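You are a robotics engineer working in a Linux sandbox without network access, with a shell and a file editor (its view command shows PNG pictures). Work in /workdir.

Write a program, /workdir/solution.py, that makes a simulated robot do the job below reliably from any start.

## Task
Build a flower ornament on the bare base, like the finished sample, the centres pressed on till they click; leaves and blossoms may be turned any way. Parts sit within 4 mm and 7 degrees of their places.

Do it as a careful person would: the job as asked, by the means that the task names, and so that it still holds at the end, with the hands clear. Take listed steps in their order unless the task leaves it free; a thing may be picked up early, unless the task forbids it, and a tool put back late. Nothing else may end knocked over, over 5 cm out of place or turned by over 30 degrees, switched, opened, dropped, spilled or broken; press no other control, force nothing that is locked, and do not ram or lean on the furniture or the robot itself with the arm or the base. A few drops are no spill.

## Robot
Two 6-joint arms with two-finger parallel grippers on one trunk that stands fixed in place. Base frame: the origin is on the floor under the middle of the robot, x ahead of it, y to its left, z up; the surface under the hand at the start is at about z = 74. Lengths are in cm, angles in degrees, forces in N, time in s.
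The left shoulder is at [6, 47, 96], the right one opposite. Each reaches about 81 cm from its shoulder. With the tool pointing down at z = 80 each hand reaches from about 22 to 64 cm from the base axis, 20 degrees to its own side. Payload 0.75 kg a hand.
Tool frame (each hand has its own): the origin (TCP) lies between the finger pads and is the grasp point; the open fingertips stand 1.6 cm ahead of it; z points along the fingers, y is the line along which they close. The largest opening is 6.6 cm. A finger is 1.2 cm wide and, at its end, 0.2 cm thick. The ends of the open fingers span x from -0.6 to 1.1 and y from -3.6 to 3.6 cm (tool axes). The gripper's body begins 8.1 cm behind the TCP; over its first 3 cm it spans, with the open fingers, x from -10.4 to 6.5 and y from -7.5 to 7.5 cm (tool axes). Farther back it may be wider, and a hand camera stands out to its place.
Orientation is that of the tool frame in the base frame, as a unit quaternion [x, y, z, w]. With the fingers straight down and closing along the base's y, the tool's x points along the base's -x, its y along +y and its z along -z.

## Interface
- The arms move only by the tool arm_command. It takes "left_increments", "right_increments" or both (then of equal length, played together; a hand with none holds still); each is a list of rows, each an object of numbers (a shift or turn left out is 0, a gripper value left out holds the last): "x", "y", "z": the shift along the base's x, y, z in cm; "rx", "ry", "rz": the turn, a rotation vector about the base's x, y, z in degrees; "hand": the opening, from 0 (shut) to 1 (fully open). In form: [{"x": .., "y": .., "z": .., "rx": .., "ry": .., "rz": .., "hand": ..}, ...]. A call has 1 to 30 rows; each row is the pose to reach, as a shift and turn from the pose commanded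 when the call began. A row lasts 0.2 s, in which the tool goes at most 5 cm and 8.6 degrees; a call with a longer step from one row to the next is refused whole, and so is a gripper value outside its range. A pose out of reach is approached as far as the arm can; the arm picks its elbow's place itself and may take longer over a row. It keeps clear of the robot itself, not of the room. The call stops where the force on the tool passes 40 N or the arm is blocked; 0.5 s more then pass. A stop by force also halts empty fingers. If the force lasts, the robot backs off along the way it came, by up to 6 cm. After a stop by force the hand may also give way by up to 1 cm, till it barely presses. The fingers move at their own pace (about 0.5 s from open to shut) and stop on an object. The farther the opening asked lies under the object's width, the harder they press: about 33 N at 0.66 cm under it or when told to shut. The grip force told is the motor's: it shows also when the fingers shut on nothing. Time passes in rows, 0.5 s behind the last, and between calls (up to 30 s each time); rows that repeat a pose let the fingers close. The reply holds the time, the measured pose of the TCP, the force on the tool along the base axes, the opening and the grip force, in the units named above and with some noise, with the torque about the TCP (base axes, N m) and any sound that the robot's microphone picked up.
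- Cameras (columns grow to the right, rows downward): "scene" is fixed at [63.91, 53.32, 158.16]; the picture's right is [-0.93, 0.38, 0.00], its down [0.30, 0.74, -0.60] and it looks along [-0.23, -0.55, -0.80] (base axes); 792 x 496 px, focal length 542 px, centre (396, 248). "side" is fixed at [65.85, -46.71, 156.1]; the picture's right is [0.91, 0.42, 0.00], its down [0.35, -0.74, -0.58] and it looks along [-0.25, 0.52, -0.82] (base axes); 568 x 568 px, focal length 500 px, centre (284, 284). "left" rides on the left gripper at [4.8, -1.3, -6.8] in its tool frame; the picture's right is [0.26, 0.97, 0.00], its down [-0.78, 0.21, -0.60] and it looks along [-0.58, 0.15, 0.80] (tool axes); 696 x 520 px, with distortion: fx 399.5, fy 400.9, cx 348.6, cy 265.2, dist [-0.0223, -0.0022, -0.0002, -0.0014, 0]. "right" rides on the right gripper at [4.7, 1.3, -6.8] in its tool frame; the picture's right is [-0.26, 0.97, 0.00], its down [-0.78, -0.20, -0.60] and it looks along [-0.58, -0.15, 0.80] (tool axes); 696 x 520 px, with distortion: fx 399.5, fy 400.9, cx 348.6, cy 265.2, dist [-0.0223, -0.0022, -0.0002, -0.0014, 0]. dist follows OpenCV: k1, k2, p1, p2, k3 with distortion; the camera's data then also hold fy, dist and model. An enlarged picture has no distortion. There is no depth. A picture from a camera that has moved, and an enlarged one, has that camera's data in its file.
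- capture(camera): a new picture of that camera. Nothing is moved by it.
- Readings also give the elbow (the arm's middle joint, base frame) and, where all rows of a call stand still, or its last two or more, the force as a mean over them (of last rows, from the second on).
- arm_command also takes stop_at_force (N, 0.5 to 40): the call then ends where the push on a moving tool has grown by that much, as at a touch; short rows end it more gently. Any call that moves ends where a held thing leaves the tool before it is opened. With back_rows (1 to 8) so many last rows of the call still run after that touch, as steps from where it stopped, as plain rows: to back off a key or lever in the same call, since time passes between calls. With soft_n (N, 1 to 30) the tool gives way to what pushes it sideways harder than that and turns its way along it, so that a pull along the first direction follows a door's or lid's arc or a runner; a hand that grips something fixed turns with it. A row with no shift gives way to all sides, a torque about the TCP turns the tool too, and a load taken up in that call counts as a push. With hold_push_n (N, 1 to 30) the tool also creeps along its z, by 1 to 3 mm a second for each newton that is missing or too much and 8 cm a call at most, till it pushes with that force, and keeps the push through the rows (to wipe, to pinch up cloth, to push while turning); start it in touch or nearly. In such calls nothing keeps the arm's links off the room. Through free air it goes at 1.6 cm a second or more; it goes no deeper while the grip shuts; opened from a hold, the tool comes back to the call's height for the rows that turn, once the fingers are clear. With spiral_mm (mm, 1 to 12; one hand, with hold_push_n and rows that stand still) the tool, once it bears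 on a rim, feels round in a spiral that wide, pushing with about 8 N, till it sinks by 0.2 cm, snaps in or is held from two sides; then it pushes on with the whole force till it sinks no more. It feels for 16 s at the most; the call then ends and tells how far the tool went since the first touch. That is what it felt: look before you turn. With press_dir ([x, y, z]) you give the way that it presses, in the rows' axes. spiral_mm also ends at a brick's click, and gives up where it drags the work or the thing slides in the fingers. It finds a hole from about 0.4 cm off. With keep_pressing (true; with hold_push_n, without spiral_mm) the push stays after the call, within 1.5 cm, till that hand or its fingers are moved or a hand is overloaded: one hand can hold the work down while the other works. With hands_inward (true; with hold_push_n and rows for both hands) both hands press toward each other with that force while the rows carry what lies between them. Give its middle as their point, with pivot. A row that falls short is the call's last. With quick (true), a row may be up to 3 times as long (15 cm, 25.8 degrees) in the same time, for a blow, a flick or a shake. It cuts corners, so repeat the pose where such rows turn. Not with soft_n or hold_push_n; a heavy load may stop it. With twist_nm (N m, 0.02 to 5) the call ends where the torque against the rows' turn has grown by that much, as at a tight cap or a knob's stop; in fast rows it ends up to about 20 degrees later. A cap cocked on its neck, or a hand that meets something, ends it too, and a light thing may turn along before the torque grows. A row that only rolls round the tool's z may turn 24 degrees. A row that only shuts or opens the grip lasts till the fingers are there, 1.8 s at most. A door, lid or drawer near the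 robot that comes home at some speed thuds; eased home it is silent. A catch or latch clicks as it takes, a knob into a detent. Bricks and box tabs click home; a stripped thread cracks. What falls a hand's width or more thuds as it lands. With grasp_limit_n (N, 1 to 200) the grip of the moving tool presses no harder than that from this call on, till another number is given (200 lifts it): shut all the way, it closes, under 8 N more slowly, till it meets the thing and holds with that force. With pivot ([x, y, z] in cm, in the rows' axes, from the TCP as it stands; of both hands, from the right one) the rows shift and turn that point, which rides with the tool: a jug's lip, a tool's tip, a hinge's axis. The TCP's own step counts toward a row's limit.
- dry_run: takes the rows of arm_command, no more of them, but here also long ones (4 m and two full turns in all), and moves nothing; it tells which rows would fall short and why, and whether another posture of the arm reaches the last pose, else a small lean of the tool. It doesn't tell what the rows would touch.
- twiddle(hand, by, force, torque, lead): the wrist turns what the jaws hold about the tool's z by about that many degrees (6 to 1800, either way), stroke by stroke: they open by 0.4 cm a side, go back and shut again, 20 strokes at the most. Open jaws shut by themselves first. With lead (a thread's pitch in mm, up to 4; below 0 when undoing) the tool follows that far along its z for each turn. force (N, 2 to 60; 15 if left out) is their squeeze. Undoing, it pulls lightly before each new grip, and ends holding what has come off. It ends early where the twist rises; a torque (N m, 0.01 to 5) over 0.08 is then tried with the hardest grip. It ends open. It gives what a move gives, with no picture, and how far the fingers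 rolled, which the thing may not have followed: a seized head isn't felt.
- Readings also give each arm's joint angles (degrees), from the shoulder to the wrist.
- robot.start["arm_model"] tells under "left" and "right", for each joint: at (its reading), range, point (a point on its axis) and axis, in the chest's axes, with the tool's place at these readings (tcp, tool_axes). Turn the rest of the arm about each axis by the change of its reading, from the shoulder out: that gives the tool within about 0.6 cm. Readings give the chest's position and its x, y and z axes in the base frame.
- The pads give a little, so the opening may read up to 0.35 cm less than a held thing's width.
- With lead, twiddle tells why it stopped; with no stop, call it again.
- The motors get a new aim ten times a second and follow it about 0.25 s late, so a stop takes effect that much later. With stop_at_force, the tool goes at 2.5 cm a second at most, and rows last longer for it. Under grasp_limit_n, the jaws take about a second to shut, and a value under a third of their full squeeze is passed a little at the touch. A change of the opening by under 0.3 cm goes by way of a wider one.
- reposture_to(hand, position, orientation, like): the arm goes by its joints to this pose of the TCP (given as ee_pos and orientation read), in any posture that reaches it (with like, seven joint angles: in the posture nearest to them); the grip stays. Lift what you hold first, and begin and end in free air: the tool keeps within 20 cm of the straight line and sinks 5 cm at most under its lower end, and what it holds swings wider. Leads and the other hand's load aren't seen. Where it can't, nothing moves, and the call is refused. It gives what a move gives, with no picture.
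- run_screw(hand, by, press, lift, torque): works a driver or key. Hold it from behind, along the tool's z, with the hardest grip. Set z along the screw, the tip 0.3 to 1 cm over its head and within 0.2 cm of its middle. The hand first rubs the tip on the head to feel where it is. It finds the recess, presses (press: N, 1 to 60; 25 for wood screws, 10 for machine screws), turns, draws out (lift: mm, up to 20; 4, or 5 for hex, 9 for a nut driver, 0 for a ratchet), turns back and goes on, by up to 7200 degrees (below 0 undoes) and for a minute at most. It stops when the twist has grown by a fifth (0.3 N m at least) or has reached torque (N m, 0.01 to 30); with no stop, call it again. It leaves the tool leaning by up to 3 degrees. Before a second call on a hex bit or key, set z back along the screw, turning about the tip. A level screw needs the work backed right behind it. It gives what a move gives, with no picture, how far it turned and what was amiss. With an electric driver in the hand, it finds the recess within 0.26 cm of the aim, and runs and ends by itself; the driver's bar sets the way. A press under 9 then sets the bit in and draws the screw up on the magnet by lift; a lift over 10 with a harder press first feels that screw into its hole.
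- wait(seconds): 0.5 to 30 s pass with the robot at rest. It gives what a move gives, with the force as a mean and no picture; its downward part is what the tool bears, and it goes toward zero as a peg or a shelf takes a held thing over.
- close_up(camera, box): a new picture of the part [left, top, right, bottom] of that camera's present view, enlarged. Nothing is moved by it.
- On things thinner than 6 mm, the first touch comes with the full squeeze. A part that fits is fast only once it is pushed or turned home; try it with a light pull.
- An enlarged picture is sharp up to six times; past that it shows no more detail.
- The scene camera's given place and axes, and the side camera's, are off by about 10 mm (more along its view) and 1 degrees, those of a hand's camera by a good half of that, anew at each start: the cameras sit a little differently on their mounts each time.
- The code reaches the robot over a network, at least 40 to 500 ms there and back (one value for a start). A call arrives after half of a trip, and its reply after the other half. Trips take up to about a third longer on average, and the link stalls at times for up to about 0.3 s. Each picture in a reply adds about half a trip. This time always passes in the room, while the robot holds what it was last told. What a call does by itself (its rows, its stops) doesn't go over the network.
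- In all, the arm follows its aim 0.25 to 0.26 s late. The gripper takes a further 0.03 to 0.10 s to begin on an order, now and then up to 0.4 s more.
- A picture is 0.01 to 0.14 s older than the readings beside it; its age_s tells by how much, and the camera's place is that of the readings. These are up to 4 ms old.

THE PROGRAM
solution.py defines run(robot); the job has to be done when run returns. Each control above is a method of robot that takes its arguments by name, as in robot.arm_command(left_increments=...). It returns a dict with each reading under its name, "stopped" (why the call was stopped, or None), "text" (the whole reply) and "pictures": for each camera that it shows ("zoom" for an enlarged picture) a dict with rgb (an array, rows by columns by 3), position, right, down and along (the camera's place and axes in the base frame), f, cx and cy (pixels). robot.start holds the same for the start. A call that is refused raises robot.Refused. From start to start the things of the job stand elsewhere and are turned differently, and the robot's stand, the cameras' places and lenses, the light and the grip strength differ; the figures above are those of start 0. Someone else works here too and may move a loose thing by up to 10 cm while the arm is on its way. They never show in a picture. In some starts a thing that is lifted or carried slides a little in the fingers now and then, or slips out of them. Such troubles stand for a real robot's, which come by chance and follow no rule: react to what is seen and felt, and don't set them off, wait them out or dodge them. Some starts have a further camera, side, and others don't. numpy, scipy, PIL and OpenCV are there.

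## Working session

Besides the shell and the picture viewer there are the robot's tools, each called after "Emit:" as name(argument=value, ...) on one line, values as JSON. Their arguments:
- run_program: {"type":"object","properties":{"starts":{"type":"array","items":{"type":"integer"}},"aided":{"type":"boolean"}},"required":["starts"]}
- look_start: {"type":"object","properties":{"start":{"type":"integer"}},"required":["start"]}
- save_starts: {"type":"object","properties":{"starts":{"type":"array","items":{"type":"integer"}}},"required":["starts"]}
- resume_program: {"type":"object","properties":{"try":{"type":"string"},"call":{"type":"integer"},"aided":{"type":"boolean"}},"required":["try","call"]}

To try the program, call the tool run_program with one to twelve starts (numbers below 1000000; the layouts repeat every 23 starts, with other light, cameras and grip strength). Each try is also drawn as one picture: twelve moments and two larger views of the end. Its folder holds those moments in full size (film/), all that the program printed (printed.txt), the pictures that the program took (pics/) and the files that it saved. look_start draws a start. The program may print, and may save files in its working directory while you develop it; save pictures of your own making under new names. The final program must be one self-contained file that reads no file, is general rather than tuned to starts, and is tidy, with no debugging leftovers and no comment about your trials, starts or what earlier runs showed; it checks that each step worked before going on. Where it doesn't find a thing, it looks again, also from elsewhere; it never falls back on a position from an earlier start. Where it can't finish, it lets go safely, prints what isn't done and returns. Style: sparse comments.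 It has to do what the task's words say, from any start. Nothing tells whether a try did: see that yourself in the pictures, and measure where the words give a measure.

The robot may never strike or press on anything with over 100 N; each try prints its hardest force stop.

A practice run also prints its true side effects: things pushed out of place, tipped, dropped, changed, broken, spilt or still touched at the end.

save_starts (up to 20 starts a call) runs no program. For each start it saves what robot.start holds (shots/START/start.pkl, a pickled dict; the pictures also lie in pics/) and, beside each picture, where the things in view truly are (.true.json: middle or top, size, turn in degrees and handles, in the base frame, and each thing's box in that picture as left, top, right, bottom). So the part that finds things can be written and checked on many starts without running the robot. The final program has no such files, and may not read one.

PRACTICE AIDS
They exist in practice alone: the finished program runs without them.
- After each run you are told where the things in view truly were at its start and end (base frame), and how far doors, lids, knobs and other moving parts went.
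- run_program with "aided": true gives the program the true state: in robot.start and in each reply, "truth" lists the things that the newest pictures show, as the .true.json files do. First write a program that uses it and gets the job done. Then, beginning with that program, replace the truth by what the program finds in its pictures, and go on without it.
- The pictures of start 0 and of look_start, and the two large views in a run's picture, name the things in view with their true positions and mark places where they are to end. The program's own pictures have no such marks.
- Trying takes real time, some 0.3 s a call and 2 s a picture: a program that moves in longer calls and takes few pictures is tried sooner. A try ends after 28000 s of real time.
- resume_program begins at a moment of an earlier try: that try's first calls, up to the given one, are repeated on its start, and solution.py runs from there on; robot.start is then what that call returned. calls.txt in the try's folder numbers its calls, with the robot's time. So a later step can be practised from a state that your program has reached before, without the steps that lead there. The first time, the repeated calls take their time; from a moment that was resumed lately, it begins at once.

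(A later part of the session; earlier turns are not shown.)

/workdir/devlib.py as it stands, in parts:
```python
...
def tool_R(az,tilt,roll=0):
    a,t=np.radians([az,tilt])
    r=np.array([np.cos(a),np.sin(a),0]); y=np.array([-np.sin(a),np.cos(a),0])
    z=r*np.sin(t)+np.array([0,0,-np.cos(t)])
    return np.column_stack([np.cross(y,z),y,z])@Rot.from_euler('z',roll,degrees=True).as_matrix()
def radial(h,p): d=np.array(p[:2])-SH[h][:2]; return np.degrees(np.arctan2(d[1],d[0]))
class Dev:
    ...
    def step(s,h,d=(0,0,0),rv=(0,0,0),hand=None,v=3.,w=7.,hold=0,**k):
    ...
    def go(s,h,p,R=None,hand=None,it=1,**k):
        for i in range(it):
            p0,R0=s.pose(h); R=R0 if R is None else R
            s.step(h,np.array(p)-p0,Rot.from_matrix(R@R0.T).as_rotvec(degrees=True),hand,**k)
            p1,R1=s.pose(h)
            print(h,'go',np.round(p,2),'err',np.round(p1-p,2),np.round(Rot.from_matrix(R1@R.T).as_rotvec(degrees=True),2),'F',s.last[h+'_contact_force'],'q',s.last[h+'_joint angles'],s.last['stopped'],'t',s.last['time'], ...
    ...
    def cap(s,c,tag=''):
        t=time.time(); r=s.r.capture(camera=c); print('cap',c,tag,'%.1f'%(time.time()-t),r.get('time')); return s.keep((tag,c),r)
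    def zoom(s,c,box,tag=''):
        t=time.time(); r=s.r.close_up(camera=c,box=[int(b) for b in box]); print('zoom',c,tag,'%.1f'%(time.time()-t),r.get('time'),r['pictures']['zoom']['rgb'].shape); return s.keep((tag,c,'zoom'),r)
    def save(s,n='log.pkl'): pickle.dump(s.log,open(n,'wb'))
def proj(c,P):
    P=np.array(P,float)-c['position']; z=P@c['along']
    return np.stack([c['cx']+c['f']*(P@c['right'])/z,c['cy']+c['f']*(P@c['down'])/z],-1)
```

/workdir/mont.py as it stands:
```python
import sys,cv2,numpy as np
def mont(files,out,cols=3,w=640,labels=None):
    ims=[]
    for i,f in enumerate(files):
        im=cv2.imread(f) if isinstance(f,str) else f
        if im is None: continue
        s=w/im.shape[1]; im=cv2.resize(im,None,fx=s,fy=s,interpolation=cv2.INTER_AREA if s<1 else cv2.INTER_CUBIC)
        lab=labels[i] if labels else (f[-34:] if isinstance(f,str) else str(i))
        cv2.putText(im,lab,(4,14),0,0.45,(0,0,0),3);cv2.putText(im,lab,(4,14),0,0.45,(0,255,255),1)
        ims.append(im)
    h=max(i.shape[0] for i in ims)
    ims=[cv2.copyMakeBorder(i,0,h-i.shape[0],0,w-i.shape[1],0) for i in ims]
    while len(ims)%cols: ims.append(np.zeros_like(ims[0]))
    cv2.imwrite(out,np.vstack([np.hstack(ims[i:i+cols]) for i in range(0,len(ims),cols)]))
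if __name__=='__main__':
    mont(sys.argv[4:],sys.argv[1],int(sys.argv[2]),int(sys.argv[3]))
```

View /workdir/v/a.png

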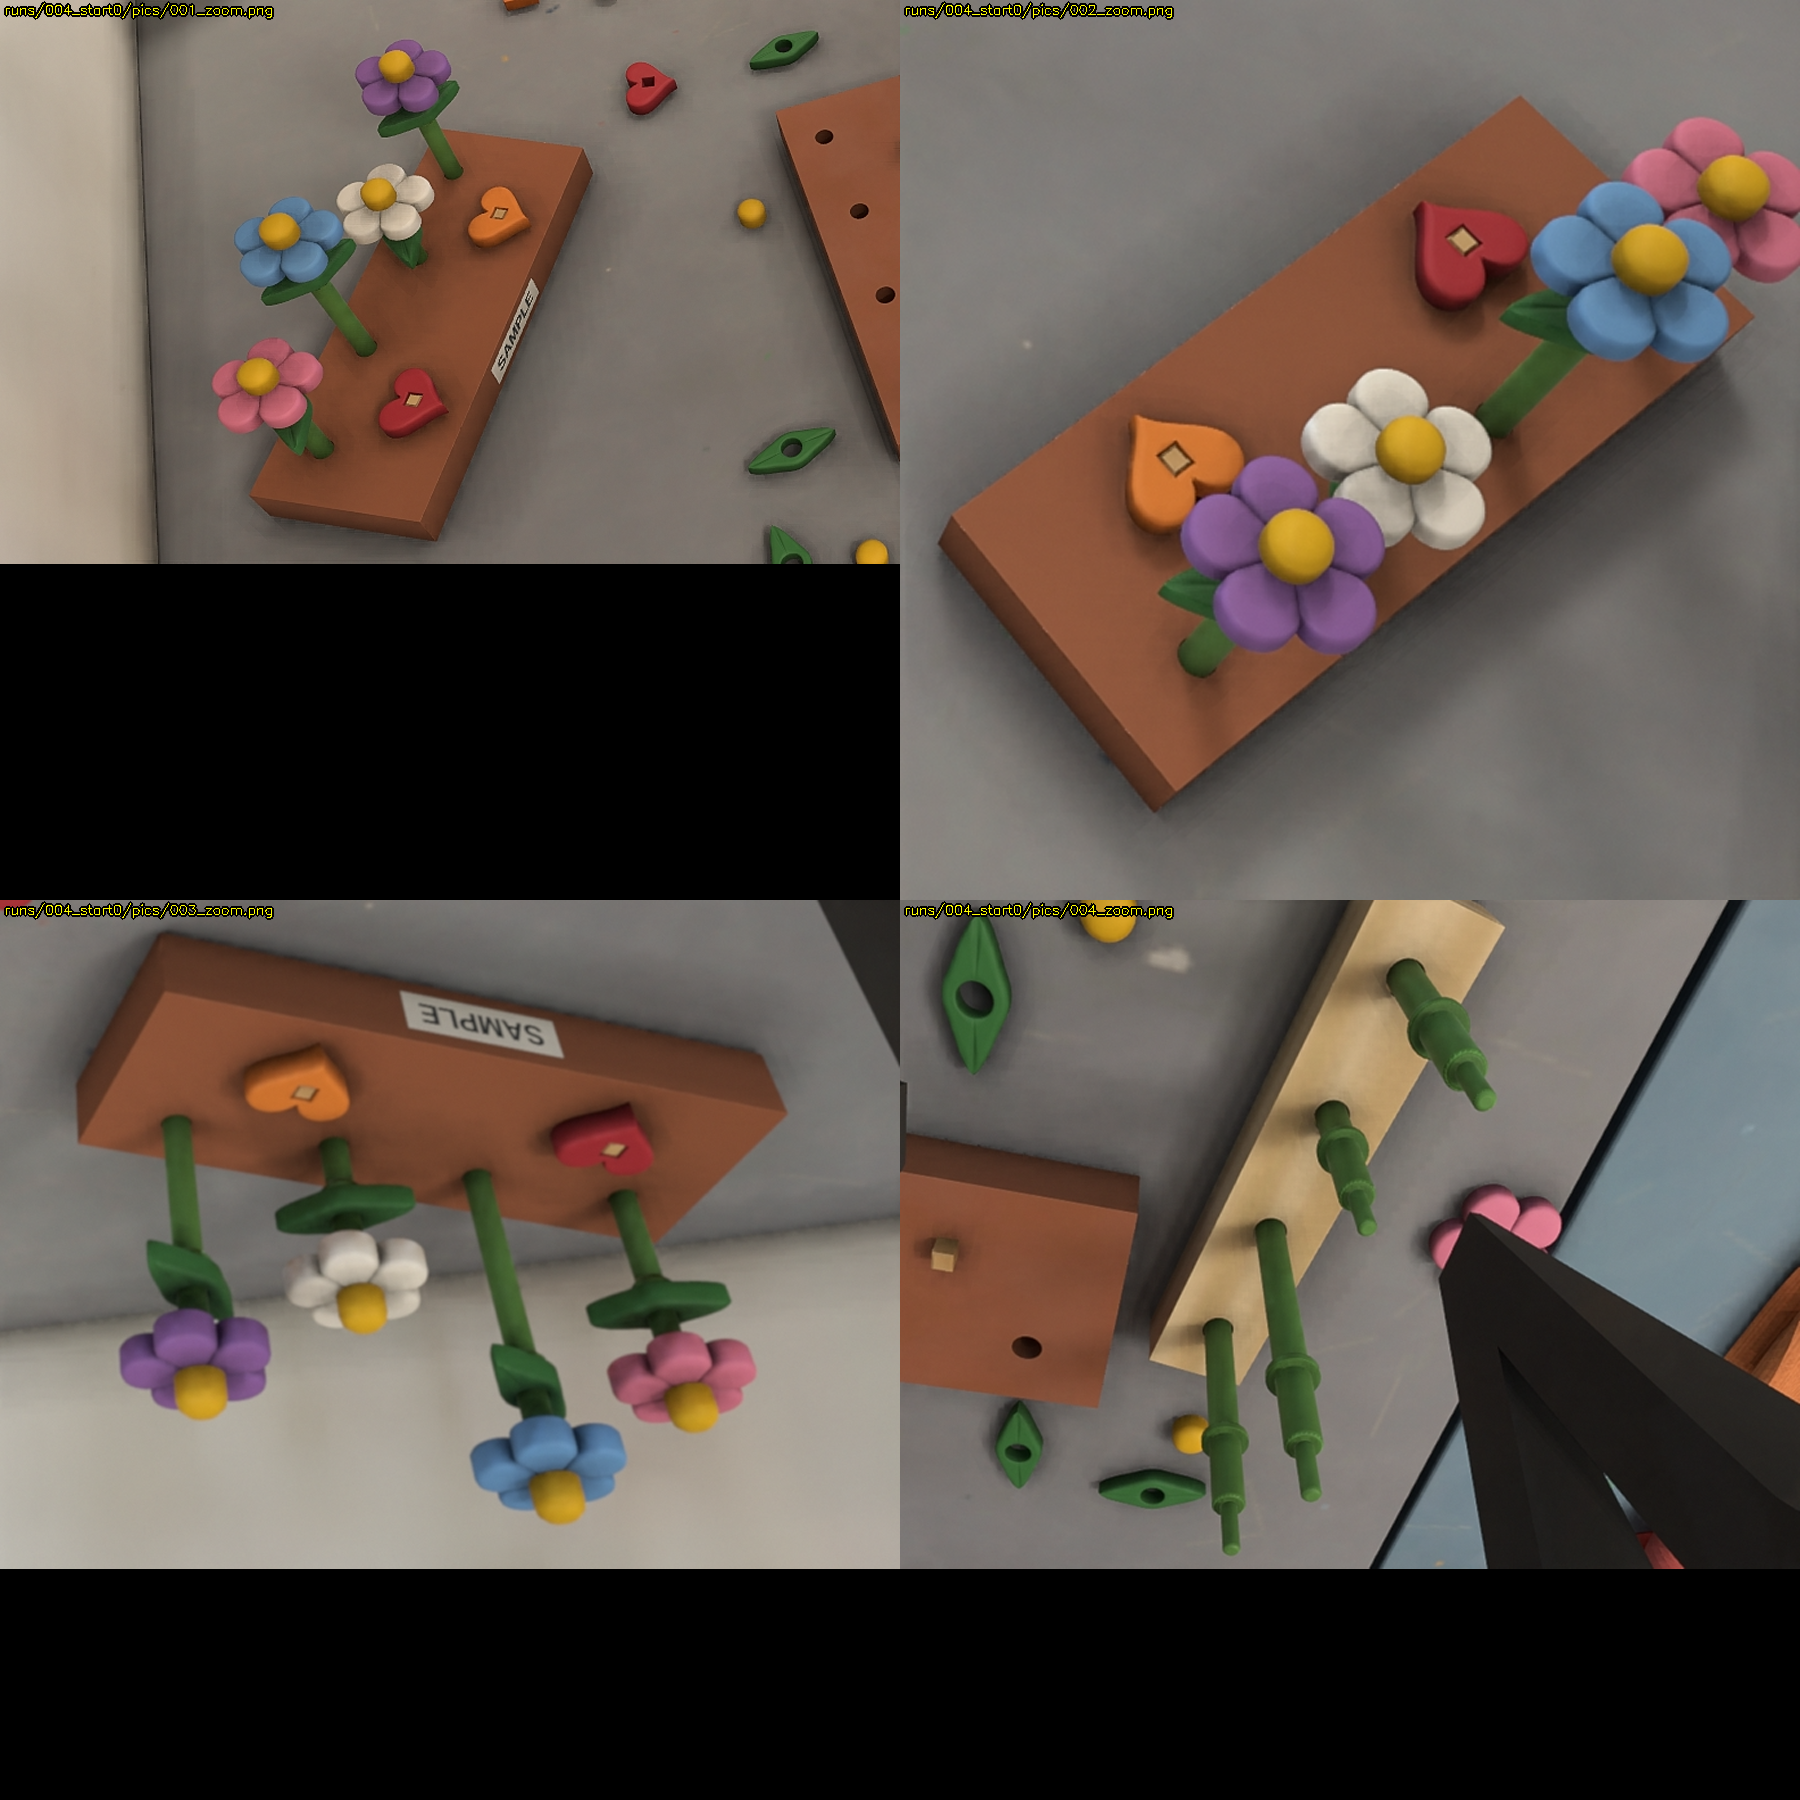

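View /workdir/v/b.png

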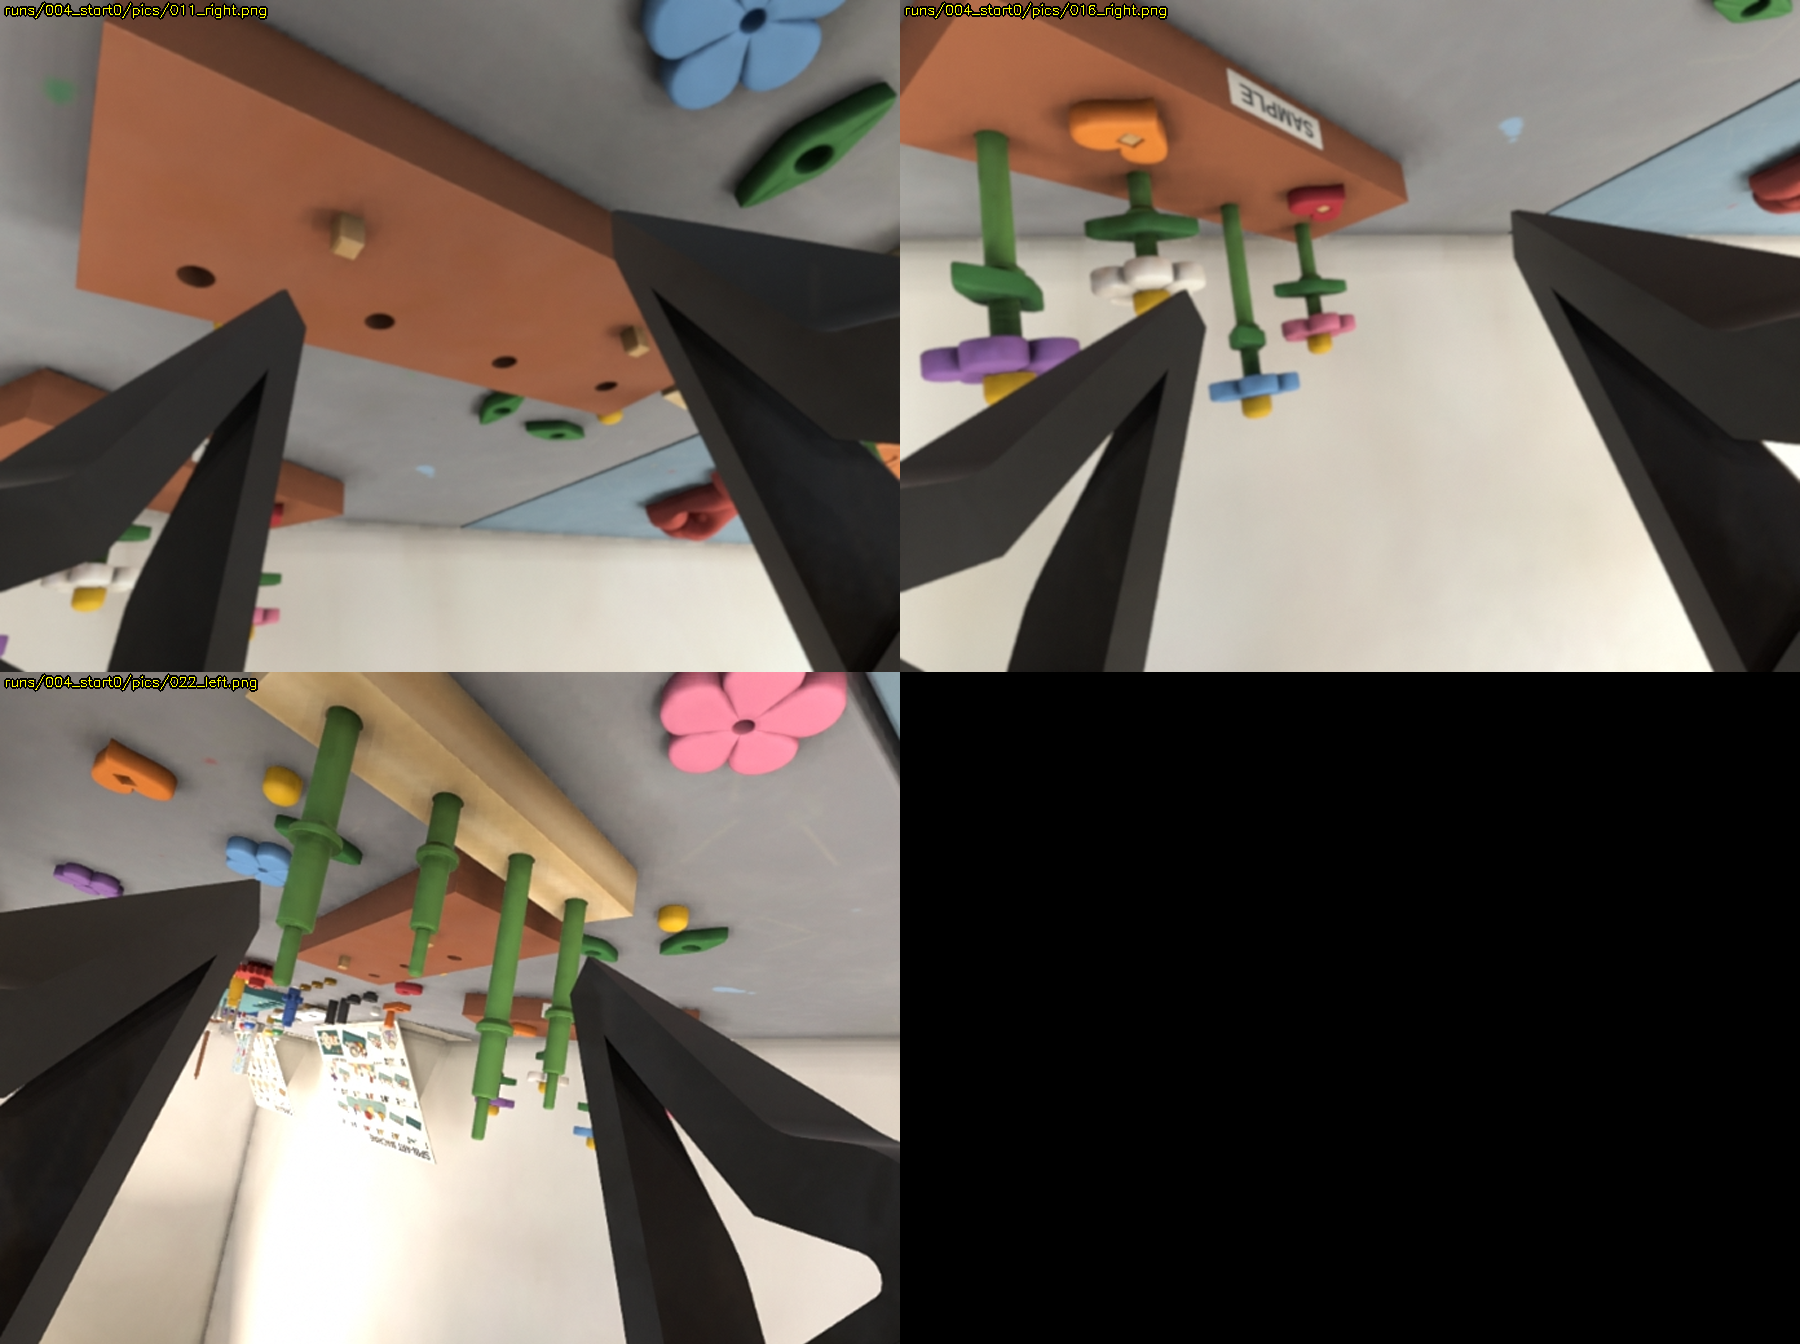

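View /workdir/runs/004_start0/film.png

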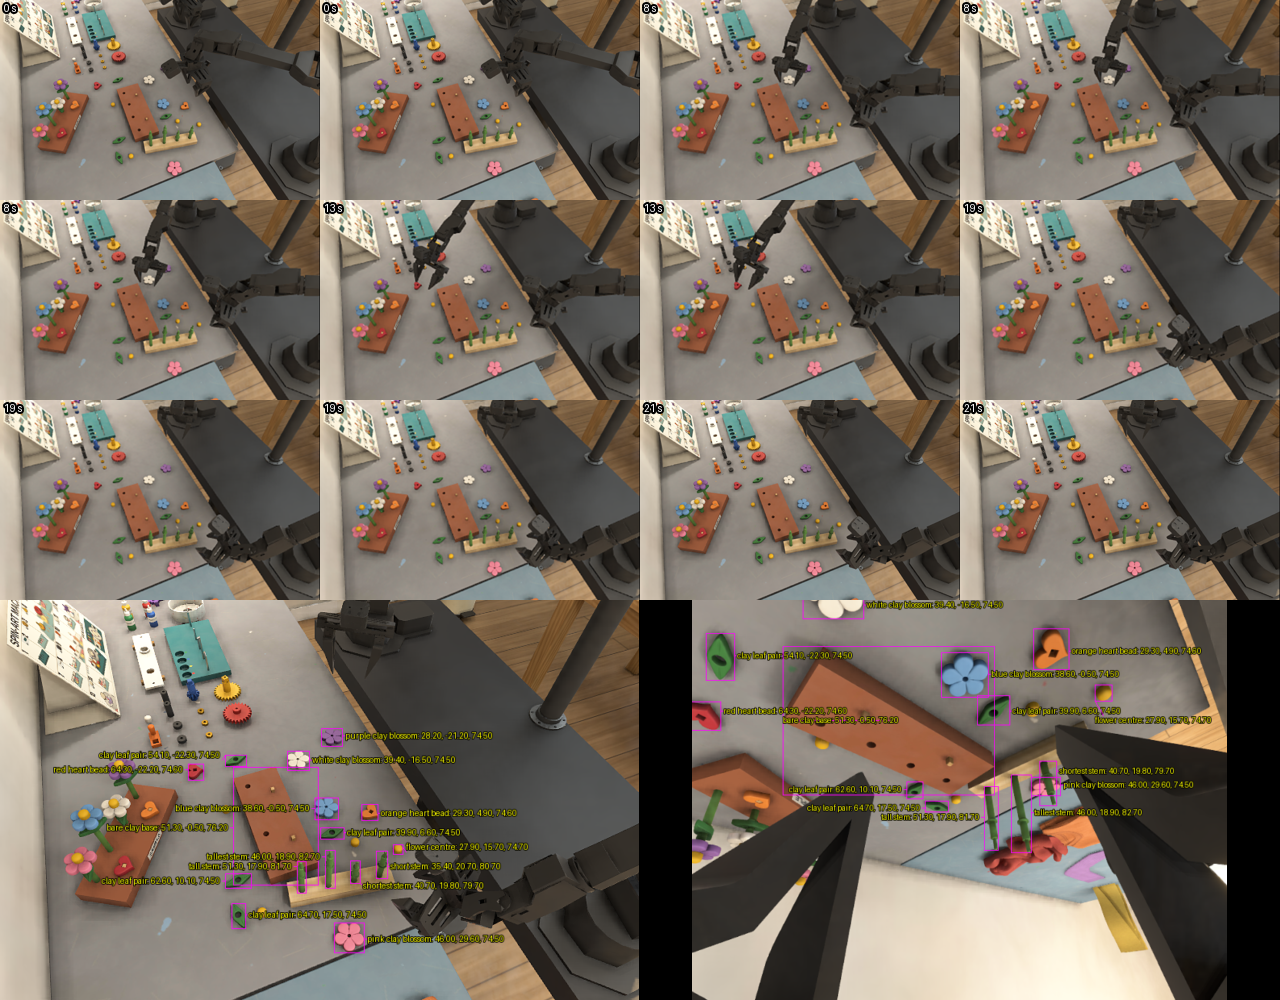

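```bash
cd /workdir; cat >> devlib.py <<'E'
def cam_pose_for(h,cam_pos,az,tilt):
    R=tool_R(az,tilt); c=np.array([4.8,-1.3 if h=='left' else 1.3,-6.8])
    return np.array(cam_pos)-R@c,R
def zoom_on(D,cam,P,rad,tag):
    r=D.cap(cam,tag); c=r['pictures'][cam]
    u=proj(c,P); s=c['f']*rad/((np.array(P)-c['position'])@c['along'])
    H,W=c['rgb'].shape[:2]
    b=[max(0,u[0]-s),max(0,u[1]-s),min(W,u[0]+s),min(H,u[1]+s)]
    D.log[-1][1]['state']={k:v for k,v in D.last.items() if k!='pictures'}
    try: D.zoom(cam,b,tag)
    except Exception as e: print('refused',b,e)
E
cat > explore2.py <<'E'
def run(robot):
    D=Dev(robot)
    p=[30,28,100]; D.go('left',p,tool_R(radial('left',p),20),it=1)
    p=[34,-14,98]; D.go('right',p,tool_R(radial('right',p),0),it=1)
    # near top views
    for name,P,rad in [('purple',[28.2,-21.2,75],4.5),('white',[39.4,-16.5,75],4.5),('heart',[29.3,4.9,75],3.8)]:
        az=radial('right',P); r=np.array([np.cos(np.radians(az)),np.sin(np.radians(az)),0])
        t=-20 if name!='heart' else -5
        p,R=cam_pose_for('right',np.array(P)+[0,0,14]-r*(1 if t<-10 else 5),az,t)
        D.go('right',p,R,it=2); zoom_on(D,'right',P,rad,name+'_top')
        p,R=cam_pose_for('right',np.array(P)+[0,0,7.5]-r*15,az,20)
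        p[2]=max(p[2],77.5)
        D.go('right',p+[0,0,3],R,it=1);D.go('right',p,R,it=1); zoom_on(D,'right',P,rad,name+'_side')
        D.go('right',p+[0,0,8],R,it=1)
    p=[34,-20,98]; D.go('right',p,tool_R(radial('right',p),20),it=1)
    for name,P,rad in [('centre',[27.9,15.7,75],2.2),('leaf',[39.9,6.6,75],4.5)]:
        az=radial('left',P); r=np.array([np.cos(np.radians(az)),np.sin(np.radians(az)),0])
        t=-15 if name=='centre' else -5
        p,R=cam_pose_for('left',np.array(P)+[0,0,12 if name=='centre' else 22]-r*(2 if t<-10 else 5),az,t)
        D.go('left',[p[0],p[1],98],R,it=1);D.go('left',p,R,it=2); zoom_on(D,'left',P,rad,name+'_top')
        if name=='centre':
            p,R=cam_pose_for('left',np.array(P)+[0,0,6]-r*15,az,30)
            p[2]=max(p[2],77.5)
            D.go('left',p+[0,0,3],R,it=1);D.go('left',p,R,it=1); zoom_on(D,'left',P,rad,name+'_side')
        D.go('left',[p[0],p[1],98],R,it=1)
    p=[38,31,86]; R=tool_R(-50,45); D.go('left',[38,31,98],R); D.go('left',p,R,it=2)
    zoom_on(D,'left',[46,18.9,83],9,'stems'); zoom_on(D,'left',[46,18.9,88],3.5,'tip')
    D.go('left',[38,31,100],R)
    # gripper views
    p=[45,8,104]; D.go('left',p,tool_R(-45,50),it=2)
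    p=[26,-14,108]; D.go('right',p,tool_R(45,45),it=2)
    for o in (1,0.5,0):
        D.step('left',hand=o,hold=4); print(D.last['left_opening'])
        zoom_on(D,'right',[42,11,108],14,'grip%.1f'%o)
        D.zoom('left',[0,0,696,520],'fingers%.1f'%o); D.log[-1][1]['state']=dict(D.last)
    D.step('left',hand=1,hold=4)
    zoom_on(D,'scene',[42,11,110],16,'grip'); zoom_on(D,'side',[42,11,110],16,'grip')
    D.save()
    # friction
    p=[50,-2,92]; D.go('left',[30,28,100],tool_R(-40,20)); D.go('right',p,tool_R(radial('right',p),35),it=1)
    F=[]
    a=np.radians(radial('right',p))
    for d in ([0,0,-1],[np.cos(a),np.sin(a),0],[-np.sin(a),np.cos(a),0]):
        for sg,n in ((1,9),(-1,16),(1,7)):
            for i in range(n):
                D.step('right',np.array(d)*0.15*sg); F.append((np.array(d)*0.15*sg,dict(D.last)))
    for i in range(3): D.last=robot.wait(seconds=3); F.append((np.zeros(3),dict(D.last)))
    pickle.dump(F,open('fric.pkl','wb'))
E
cat devlib.py explore2.py > solution.py
```

```text
(no output)
```

Emit:
run_program(starts=[0], aided=true)

```text
start 0: the program ran to its end; ended at 186 s after 176 calls; force stops 0; side effects: none; picture: runs/005_start0/film.png
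truly, at the start (base frame, cm): bare clay base middle [51.3, -0.5, 76.2], turned -90.0 degrees; short stem middle [35.4, 20.7, 80.7], turned -100.0 degrees; clay leaf pair middle [64.7, 17.5, 74.5], turned 99.0 degrees; pink clay blossom middle [46.0, 29.6, 74.5], turned 67.0 degrees; tallest stem middle [46.0, 18.9, 82.7], turned -100.0 degrees; clay leaf pair middle [39.9, 6.6, 74.5], turned 2.0 degrees; blue clay blossom middle [38.6, -0.5, 74.5], turned -58.0 degrees; shortest stem middle [40.7, 19.8, 79.7], turned -100.0 degrees; clay leaf pair middle [54.1, -22.3, 74.5], turned 11.0 degrees; white clay blossom middle [39.4, -16.5, 74.5], turned 169.0 degrees; tall stem middle [51.3, 17.9, 81.7], turned -100.0 degrees; clay leaf pair middle [62.6, 10.1, 74.5], turned 6.0 degrees; purple clay blossom middle [28.2, -21.2, 74.5], turned -94.0 degrees; red heart bead middle [64.3, -22.2, 74.6], turned -102.0 degrees; orange heart bead middle [29.3, 4.9, 74.6], turned -147.0 degrees; flower centre middle [27.9, 15.7, 74.7], turned 5.0 degrees
truly, at the end (base frame, cm): bare clay base middle [51.3, -0.5, 76.2], turned -90.0 degrees; short stem middle [35.4, 20.7, 80.7], turned -100.0 degrees; clay leaf pair middle [64.7, 17.5, 74.5], turned 99.0 degrees; pink clay blossom middle [46.0, 29.6, 74.5], turned 67.0 degrees; tallest stem middle [46.0, 18.9, 82.7], turned -100.0 degrees; clay leaf pair middle [39.9, 6.6, 74.5], turned 2.0 degrees; blue clay blossom middle [38.6, -0.5, 74.5], turned -58.0 degrees; shortest stem middle [40.7, 19.8, 79.7], turned -100.0 degrees; clay leaf pair middle [54.1, -22.3, 74.5], turned 11.0 degrees; white clay blossom middle [39.4, -16.5, 74.5], turned 169.0 degrees; tall stem middle [51.3, 17.9, 81.7], turned -100.0 degrees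; clay leaf pair middle [62.6, 10.1, 74.5], turned 6.0 degrees; purple clay blossom middle [28.2, -21.2, 74.5], turned -94.0 degrees; red heart bead middle [64.3, -22.2, 74.6], turned -102.0 degrees; orange heart bead middle [29.3, 4.9, 74.6], turned -147.0 degrees; flower centre middle [27.9, 15.7, 74.7], turned 5.0 degrees
t 48.5 dt 1.1 []
left go [40.37  8.06 89.81] err [-0.02  0.06 -0.51] [0.39 0.13 0.15] F [2.1, -1.7, 0.5] q [48.6, 41.3, 0.0, 59.1, -0.2, 85.1, -1.2] None t 49.5 dt 1.2 []
cap left leaf_top 1.2 None
zoom left leaf_top 1.0 None (517, 696, 3)
left go [40.37  8.06 98.  ] err [-0.   -0.06  0.03] [0.29 0.18 0.15] F [-1.8, 2.2, -1.4] q [48.7, 40.4, 0.0, 44.0, -0.2, 100.9, -1.3] None t 51.4 dt 0.9 []
left go [38 31 98] err [ 0.24 -0.35  0.66] [-0.77  0.11 -0.42] F [2.1, 0.0, 0.6] q [12.8, -16.5, 0.0, 133.8, 50.2, 34.8, -72.6] None t 53.7 dt 1.7 []
left go [38 31 86] err [-0.07  0.3   0.52] [-0.25 -1.07  0.31] F [0.5, -0.4, 1.6] q [12.2, 2.0, 0.0, 145.7, 104.7, 26.4, -134.9] None t 55.5 dt 1.9 []
left go [38 31 86] err [-0.39  0.32 -0.34] [-0.13  0.4   0.37] F [-1.0, 0.7, 0.1] q [12.2, 3.4, 0.0, 145.8, 104.8, 26.5, -134.8] None t 56.4 dt 0.7 []
cap left stems 1.5 None
zoom left stems 1.3 None (517, 696, 3)
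cap left tip 1.3 None
zoom left tip 1.2 None (517, 696, 3)
left go [ 38  31 100] err [ 0.07 -0.01 -0.82] [0.23 1.22 0.03] F [0.2, 1.7, -1.9] q [12.7, -17.2, 0.0, 132.6, 46.0, 36.7, -68.0] None t 59.6 dt 1.6 []
left go [ 45   8 104] err [ 0.35  0.24 -0.06] [ 1.05 -0.63  0.05] F [-2.4, 2.2, -1.1] q [44.8, 9.8, 0.0, 95.0, -1.2, 25.5, 0.0] None t 62.3 dt 2.3 []
left go [ 45   8 104] err [ 0.2  -0.04  0.02] [-0.06  0.06 -0.19] F [-1.2, 0.1, 0.0] q [44.8, 9.9, 0.0, 95.0, 0.7, 25.1, -0.9] None t 63.2 dt 0.7 []
right go [ 26 -14 108] err [0.38 0.07 0.18] [-0.3  -0.16 -0.22] F [1.7, 2.4, 2.1] q [66.0, -19.4, 0.0, 116.9, -22.8, 42.0, 32.6] None t 64.9 dt 1.5 []
right go [ 26 -14 108] err [ 0.13 -0.03  0.05] [-0.25 -0.41 -0.11] F [0.9, 2.3, 0.7] q [66.5, -19.8, 0.0, 117.7, -23.6, 41.7, 33.3] None t 65.9 dt 1.4 []
6.62
cap right grip1.0 1.6 None
zoom right grip1.0 1.2 None (517, 696, 3)
zoom left fingers1.0 1.2 None (517, 696, 3)
3.27
cap right grip0.5 1.7 None
zoom right grip0.5 1.1 None (517, 696, 3)
zoom left fingers0.5 1.3 None (517, 696, 3)
0.0
cap right grip0.0 1.5 None
zoom right grip0.0 1.3 None (517, 696, 3)
zoom left fingers0.0 1.3 None (517, 696, 3)
cap scene grip 1.6 None
zoom scene grip 1.1 None (496, 792, 3)
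cap side grip 1.2 None
zoom side grip 1.0 None (568, 568, 3)
left go [ 30  28 100] err [-0.05 -0.57  1.05] [-0.86 -0.53 -0.13] F [0.8, -1.2, 0.9] q [38.8, -21.7, 0.0, 124.0, 0.9, 56.7, -1.8] None t 81.2 dt 2.5 []
right go [50 -2 92] err [-0.44 -0.14 -0.39] [0.33 0.63 0.34] F [-3.1, -3.8, 0.0] q [45.6, 36.0, 0.0, 70.9, 1.2, 38.3, -0.9] None t 84.2 dt 2.5 []
```

```bash
cd /workdir; python3 - <<'E'
import pickle,cv2,numpy as np
from mont import mont
L=pickle.load(open('runs/005_start0/log.pkl','rb'))
Z=[(t,r) for t,r in L if t[-1]=='zoom']
ims=[r['pictures']['zoom']['rgb'][...,::-1].copy() for t,r in Z]; labs=['%s %s f%.0f'%(t[0],t[1],r['pictures']['zoom']['f']) for t,r in Z]
mont(ims[:12],'v/a.png',3,640,labs[:12]); mont(ims[12:],'v/b.png',3,640,labs[12:])
F=pickle.load(open('runs/005_start0/fric.pkl','rb'))
p0=np.array([50,-2,92.]);c=np.zeros(3)
a=np.radians(45.64);B=np.array([[np.cos(a),np.sin(a),0],[-np.sin(a),np.cos(a),0],[0,0,1]])
for i,(d,r) in enumerate(F):
    c=c+d; 
    if i<40 or i%2==0: print(np.round(B@c,2),np.round(B@(np.array(r['right_ee_pos'])-p0),2),r['right_joint angles'],r['right_contact_force'])
E
```

```text
[ 0.    0.   -0.15] [-0.27  0.22 -0.36] [45.6, 36.2, 0.0, 70.6, 1.2, 38.4, -0.9] [-3.2, -3.1, 0.2]
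[ 0.   0.  -0.3] [-0.23  0.22 -0.43] [45.6, 36.3, 0.0, 70.6, 1.2, 38.2, -0.9] [-2.2, -1.9, 0.5]
[ 0.    0.   -0.45] [-0.15  0.21 -0.38] [45.6, 36.3, 0.0, 70.6, 1.2, 37.9, -0.9] [0.0, -0.3, 1.2]
[ 0.   0.  -0.6] [-0.1   0.2  -0.38] [45.6, 36.3, 0.0, 70.7, 1.2, 37.6, -0.9] [1.1, 1.2, 1.6]
[ 0.    0.   -0.75] [-0.15  0.19 -0.52] [45.6, 36.3, 0.0, 70.9, 1.2, 37.4, -0.9] [0.2, 0.5, 0.7]
[ 0.   0.  -0.9] [-0.15  0.17 -0.68] [45.6, 36.4, 0.0, 71.1, 1.2, 37.1, -1.0] [0.8, 1.3, 1.0]
[ 0.    0.   -1.05] [-0.12  0.19 -0.8 ] [45.6, 36.5, 0.0, 71.2, 1.2, 36.8, -1.0] [0.6, 0.6, 0.8]
[ 0.   0.  -1.2] [-0.2   0.18 -1.01] [45.6, 36.5, 0.0, 71.6, 1.2, 36.6, -1.0] [-0.3, -0.7, 1.7]
[ 0.    0.   -1.35] [-0.19  0.18 -1.09] [45.6, 36.6, 0.0, 71.6, 1.2, 36.3, -1.0] [0.3, -0.2, 1.1]
[ 0.   0.  -1.2] [-0.22  0.17 -1.18] [45.6, 36.6, 0.0, 71.7, 1.2, 36.3, -1.0] [0.9, 0.1, 0.3]
[ 0.    0.   -1.05] [-0.27  0.17 -1.23] [45.6, 36.6, 0.0, 71.7, 1.2, 36.4, -1.0] [-0.5, -0.9, 0.5]
[ 0.   0.  -0.9] [-0.33  0.17 -1.28] [45.6, 36.6, 0.0, 71.7, 1.2, 36.7, -1.0] [0.0, -0.7, -0.6]
[ 0.    0.   -0.75] [-0.36  0.17 -1.31] [45.6, 36.6, 0.0, 71.7, 1.2, 36.8, -1.0] [-1.2, 0.0, -0.1]
[ 0.   0.  -0.6] [-0.44  0.16 -1.36] [45.6, 36.6, 0.0, 71.7, 1.2, 37.0, -1.0] [0.2, -0.5, -0.3]
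[ 0.    0.   -0.45] [-0.53  0.17 -1.42] [45.5, 36.6, 0.0, 71.6, 1.2, 37.5, -1.0] [-2.3, -2.6, -0.9]
[ 0.   0.  -0.3] [-0.51  0.17 -1.34] [45.5, 36.6, 0.0, 71.5, 1.2, 37.7, -1.0] [-1.8, -2.0, 0.4]
[ 0.    0.   -0.15] [-0.54  0.16 -1.34] [45.5, 36.6, 0.0, 71.5, 1.2, 37.9, -1.0] [-1.0, -1.3, -0.9]
[0. 0. 0.] [-0.53  0.15 -1.23] [45.5, 36.6, 0.0, 71.2, 1.2, 38.2, -0.9] [-1.5, -1.6, -0.9]
[0.   0.   0.15] [-0.54  0.14 -1.2 ] [45.5, 36.6, 0.0, 71.1, 1.2, 38.4, -0.9] [-1.7, -2.1, -0.5]
[0.  0.  0.3] [-0.51  0.13 -1.07] [45.5, 36.6, 0.0, 70.8, 1.2, 38.7, -0.9] [-1.7, -1.0, -1.0]
[0.   0.   0.45] [-0.51  0.13 -1.03] [45.5, 36.6, 0.0, 70.8, 1.2, 38.8, -0.9] [-0.8, -0.8, -1.3]
[0.  0.  0.6] [-0.51  0.13 -0.93] [45.5, 36.6, 0.0, 70.5, 1.2, 39.2, -0.9] [-0.5, -1.0, -1.8]
[0.   0.   0.75] [-0.53  0.13 -0.92] [45.5, 36.6, 0.0, 70.5, 1.2, 39.3, -0.9] [0.4, -0.3, -1.8]
[0.  0.  0.9] [-0.56  0.13 -0.87] [45.5, 36.6, 0.0, 70.3, 1.2, 39.6, -0.9] [-0.3, -1.4, -1.4]
[0.   0.   1.05] [-0.54  0.12 -0.75] [45.5, 36.6, 0.0, 70.1, 1.2, 39.9, -0.9] [0.0, 0.1, -1.8]
[0.  0.  0.9] [-0.52  0.12 -0.7 ] [45.5, 36.6, 0.0, 70.1, 1.2, 39.9, -0.9] [0.0, 1.1, -1.4]
[0.   0.   0.75] [-0.47  0.12 -0.62] [45.5, 36.5, 0.0, 70.1, 1.2, 39.7, -0.9] [-0.2, 0.1, -0.5]
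[0.  0.  0.6] [-0.37  0.12 -0.56] [45.5, 36.5, 0.0, 70.1, 1.2, 39.4, -0.9] [1.5, 1.0, 0.2]
[0.   0.   0.45] [-0.35  0.12 -0.53] [45.5, 36.5, 0.0, 70.1, 1.2, 39.3, -0.9] [0.5, 0.9, -0.6]
[0.  0.  0.3] [-0.25  0.12 -0.44] [45.5, 36.5, 0.0, 70.1, 1.2, 39.0, -0.9] [1.0, 2.1, -0.1]
[0.   0.   0.15] [-0.2   0.12 -0.41] [45.5, 36.5, 0.0, 70.1, 1.2, 38.8, -0.9] [1.6, 1.6, 0.3]
[ 0.  0. -0.] [-0.12  0.12 -0.4 ] [45.5, 36.5, 0.0, 70.2, 1.2, 38.5, -0.9] [3.2, 1.7, 0.0]
[ 0.15  0.   -0.  ] [-0.12  0.12 -0.41] [45.5, 36.5, 0.0, 70.2, 1.2, 38.5, -0.9] [1.7, 0.8, 1.1]
[ 0.3  0.  -0. ] [-0.13  0.12 -0.43] [45.5, 36.5, 0.0, 70.2, 1.2, 38.6, -0.9] [-3.3, -3.0, 0.3]
[ 0.45  0.   -0.  ] [-0.03  0.1  -0.43] [45.5, 36.8, 0.0, 69.5, 1.2, 39.0, -0.9] [-4.2, -3.1, -0.1]
[ 0.6  0.  -0. ] [ 0.16  0.12 -0.42] [45.5, 37.2, 0.0, 68.8, 1.1, 39.2, -0.9] [-3.3, -4.0, -0.6]
[ 0.75  0.   -0.  ] [ 0.26  0.11 -0.44] [45.5, 37.4, 0.0, 68.5, 1.1, 39.3, -0.9] [-2.9, -3.9, -0.2]
[ 0.9  0.  -0. ] [ 0.34  0.11 -0.37] [45.5, 37.6, 0.0, 68.1, 1.1, 39.6, -0.9] [-3.3, -3.4, -0.8]
[ 1.05  0.   -0.  ] [ 0.56  0.13 -0.42] [45.5, 38.1, 0.0, 67.3, 1.1, 39.8, -0.9] [-3.7, -4.1, 0.0]
[ 1.2  0.  -0. ] [ 0.67  0.13 -0.34] [45.5, 38.2, 0.0, 66.9, 1.1, 40.1, -0.9] [-3.2, -3.1, -0.3]
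[ 1.35  0.   -0.  ] [ 0.84  0.12 -0.41] [45.5, 38.7, 0.0, 66.2, 1.1, 40.4, -0.9] [-2.4, -3.3, 0.0]
[ 1.05  0.   -0.  ] [ 0.85  0.12 -0.45] [45.5, 38.7, 0.0, 66.2, 1.1, 40.3, -0.9] [1.0, 2.6, 1.9]
[ 0.75  0.   -0.  ] [ 0.64  0.12 -0.92] [45.5, 38.7, 0.0, 67.0, 1.1, 39.9, -0.9] [2.7, 2.9, 0.6]
[ 0.45  0.   -0.  ] [ 0.19  0.1  -1.57] [45.5, 38.5, 0.0, 68.5, 1.1, 39.3, -0.9] [3.7, 4.2, 0.6]
[ 0.15  0.   -0.  ] [-0.1  0.1 -1.5] [45.5, 37.8, 0.0, 69.6, 1.1, 38.8, -0.9] [4.2, 5.2, -0.4]
[-0.15 -0.   -0.  ] [-0.36  0.1  -1.52] [45.5, 37.2, 0.0, 70.7, 1.1, 38.2, -0.9] [4.2, 4.2, -0.7]
[-0.45 -0.   -0.  ] [-0.71  0.09 -1.49] [45.5, 36.5, 0.0, 71.9, 1.2, 37.8, -1.0] [3.2, 3.4, -0.3]
[-0.75 -0.   -0.  ] [-0.98  0.1  -1.51] [45.5, 35.9, 0.0, 73.0, 1.2, 37.2, -1.0] [3.7, 3.5, -0.3]
[-1.05 -0.   -0.  ] [-1.41  0.09 -1.5 ] [45.5, 35.1, 0.0, 74.5, 1.2, 36.5, -1.0] [2.8, 4.1, -1.4]
[-0.75 -0.   -0.  ] [-1.36  0.1  -1.31] [45.5, 35.1, 0.0, 74.1, 1.2, 37.0, -1.0] [-1.5, -1.6, -1.2]
[-0.45 -0.   -0.  ] [-1.    0.11 -0.67] [45.5, 35.1, 0.0, 73.1, 1.2, 37.4, -1.0] [-2.8, -2.5, -1.0]
[-0.15 -0.   -0.  ] [-0.71  0.1  -0.35] [45.5, 35.3, 0.0, 72.1, 1.2, 37.8, -1.0] [-3.2, -3.1, -0.6]
[-0.    0.15 -0.  ] [-0.48  0.09 -0.33] [45.5, 35.8, 0.0, 71.3, 1.1, 38.2, -0.9] [-2.6, -3.9, 0.1]
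[-0.    0.45 -0.  ] [-0.49  0.2  -0.35] [45.7, 35.8, 0.0, 71.2, 0.7, 38.3, -0.2] [-3.1, -2.3, 0.6]
[-0.    0.75 -0.  ] [-0.48  0.45 -0.34] [46.0, 35.8, 0.0, 71.2, 0.5, 38.3, 0.2] [-3.1, -3.5, 0.9]
[-0.    1.05 -0.  ] [-0.48  0.85 -0.33] [46.4, 35.8, 0.0, 71.1, 0.1, 38.3, 0.9] [-2.2, -2.9, -0.5]
[-0.    1.35 -0.  ] [-0.46  1.06 -0.31] [46.6, 35.8, 0.0, 71.1, -0.2, 38.3, 1.2] [-1.4, -2.2, 0.2]
[-0.    1.05 -0.  ] [-0.45  1.07 -0.3 ] [46.7, 35.9, 0.0, 71.0, -0.2, 38.3, 1.3] [-2.0, -1.5, 0.3]
[-0.    0.75 -0.  ] [-0.43  1.15 -0.32] [46.7, 35.9, 0.0, 71.0, 0.2, 38.3, 0.9] [-3.0, -2.5, -0.3]
[-0.    0.45 -0.  ] [-0.42  0.99 -0.3 ] [46.5, 35.9, 0.0, 70.9, 0.5, 38.4, 0.4] [-2.2, -2.1, -0.7]
[-0.    0.15 -0.  ] [-0.41  0.59 -0.3 ] [46.0, 36.0, 0.0, 70.9, 0.9, 38.4, -0.3] [-2.1, -1.7, 0.1]
[ 0.   -0.15 -0.  ] [-0.39  0.25 -0.32] [45.6, 36.0, 0.0, 70.8, 1.2, 38.5, -0.8] [-4.3, -2.9, -0.3]
[ 0.   -0.45 -0.  ] [-0.38 -0.04 -0.3 ] [45.3, 36.0, 0.0, 70.8, 1.5, 38.5, -1.3] [-2.7, -2.0, -0.6]
[ 0.   -0.75 -0.  ] [-0.37 -0.24 -0.28] [45.1, 36.0, 0.0, 70.7, 1.8, 38.5, -1.8] [-1.7, -0.9, 0.9]
[ 0.   -1.05 -0.  ] [-0.32 -0.53 -0.29] [44.7, 36.1, 0.0, 70.6, 2.1, 38.5, -2.3] [-2.9, -2.6, 0.3]
[ 0.   -0.75 -0.  ] [-0.31 -0.57 -0.29] [44.7, 36.1, 0.0, 70.6, 2.0, 38.5, -2.3] [-2.0, -2.2, -0.4]
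[ 0.   -0.45 -0.  ] [-0.34 -0.67 -0.28] [44.7, 36.1, 0.0, 70.6, 1.7, 38.5, -1.8] [-1.7, -0.5, 0.5]
[ 0.   -0.15 -0.  ] [-0.34 -0.46 -0.28] [44.9, 36.1, 0.0, 70.6, 1.4, 38.5, -1.4] [-1.6, -1.4, 0.2]
[ 0.  0. -0.] [-0.31 -0.29 -0.34] [45.1, 36.1, 0.0, 70.6, 1.2, 38.5, -1.1] [-0.3, -0.2, 0.5]
[ 0.  0. -0.] [-0.32 -0.2  -0.39] [45.2, 36.2, 0.0, 70.6, 1.2, 38.5, -1.0] [-0.5, -1.4, 0.7]
```

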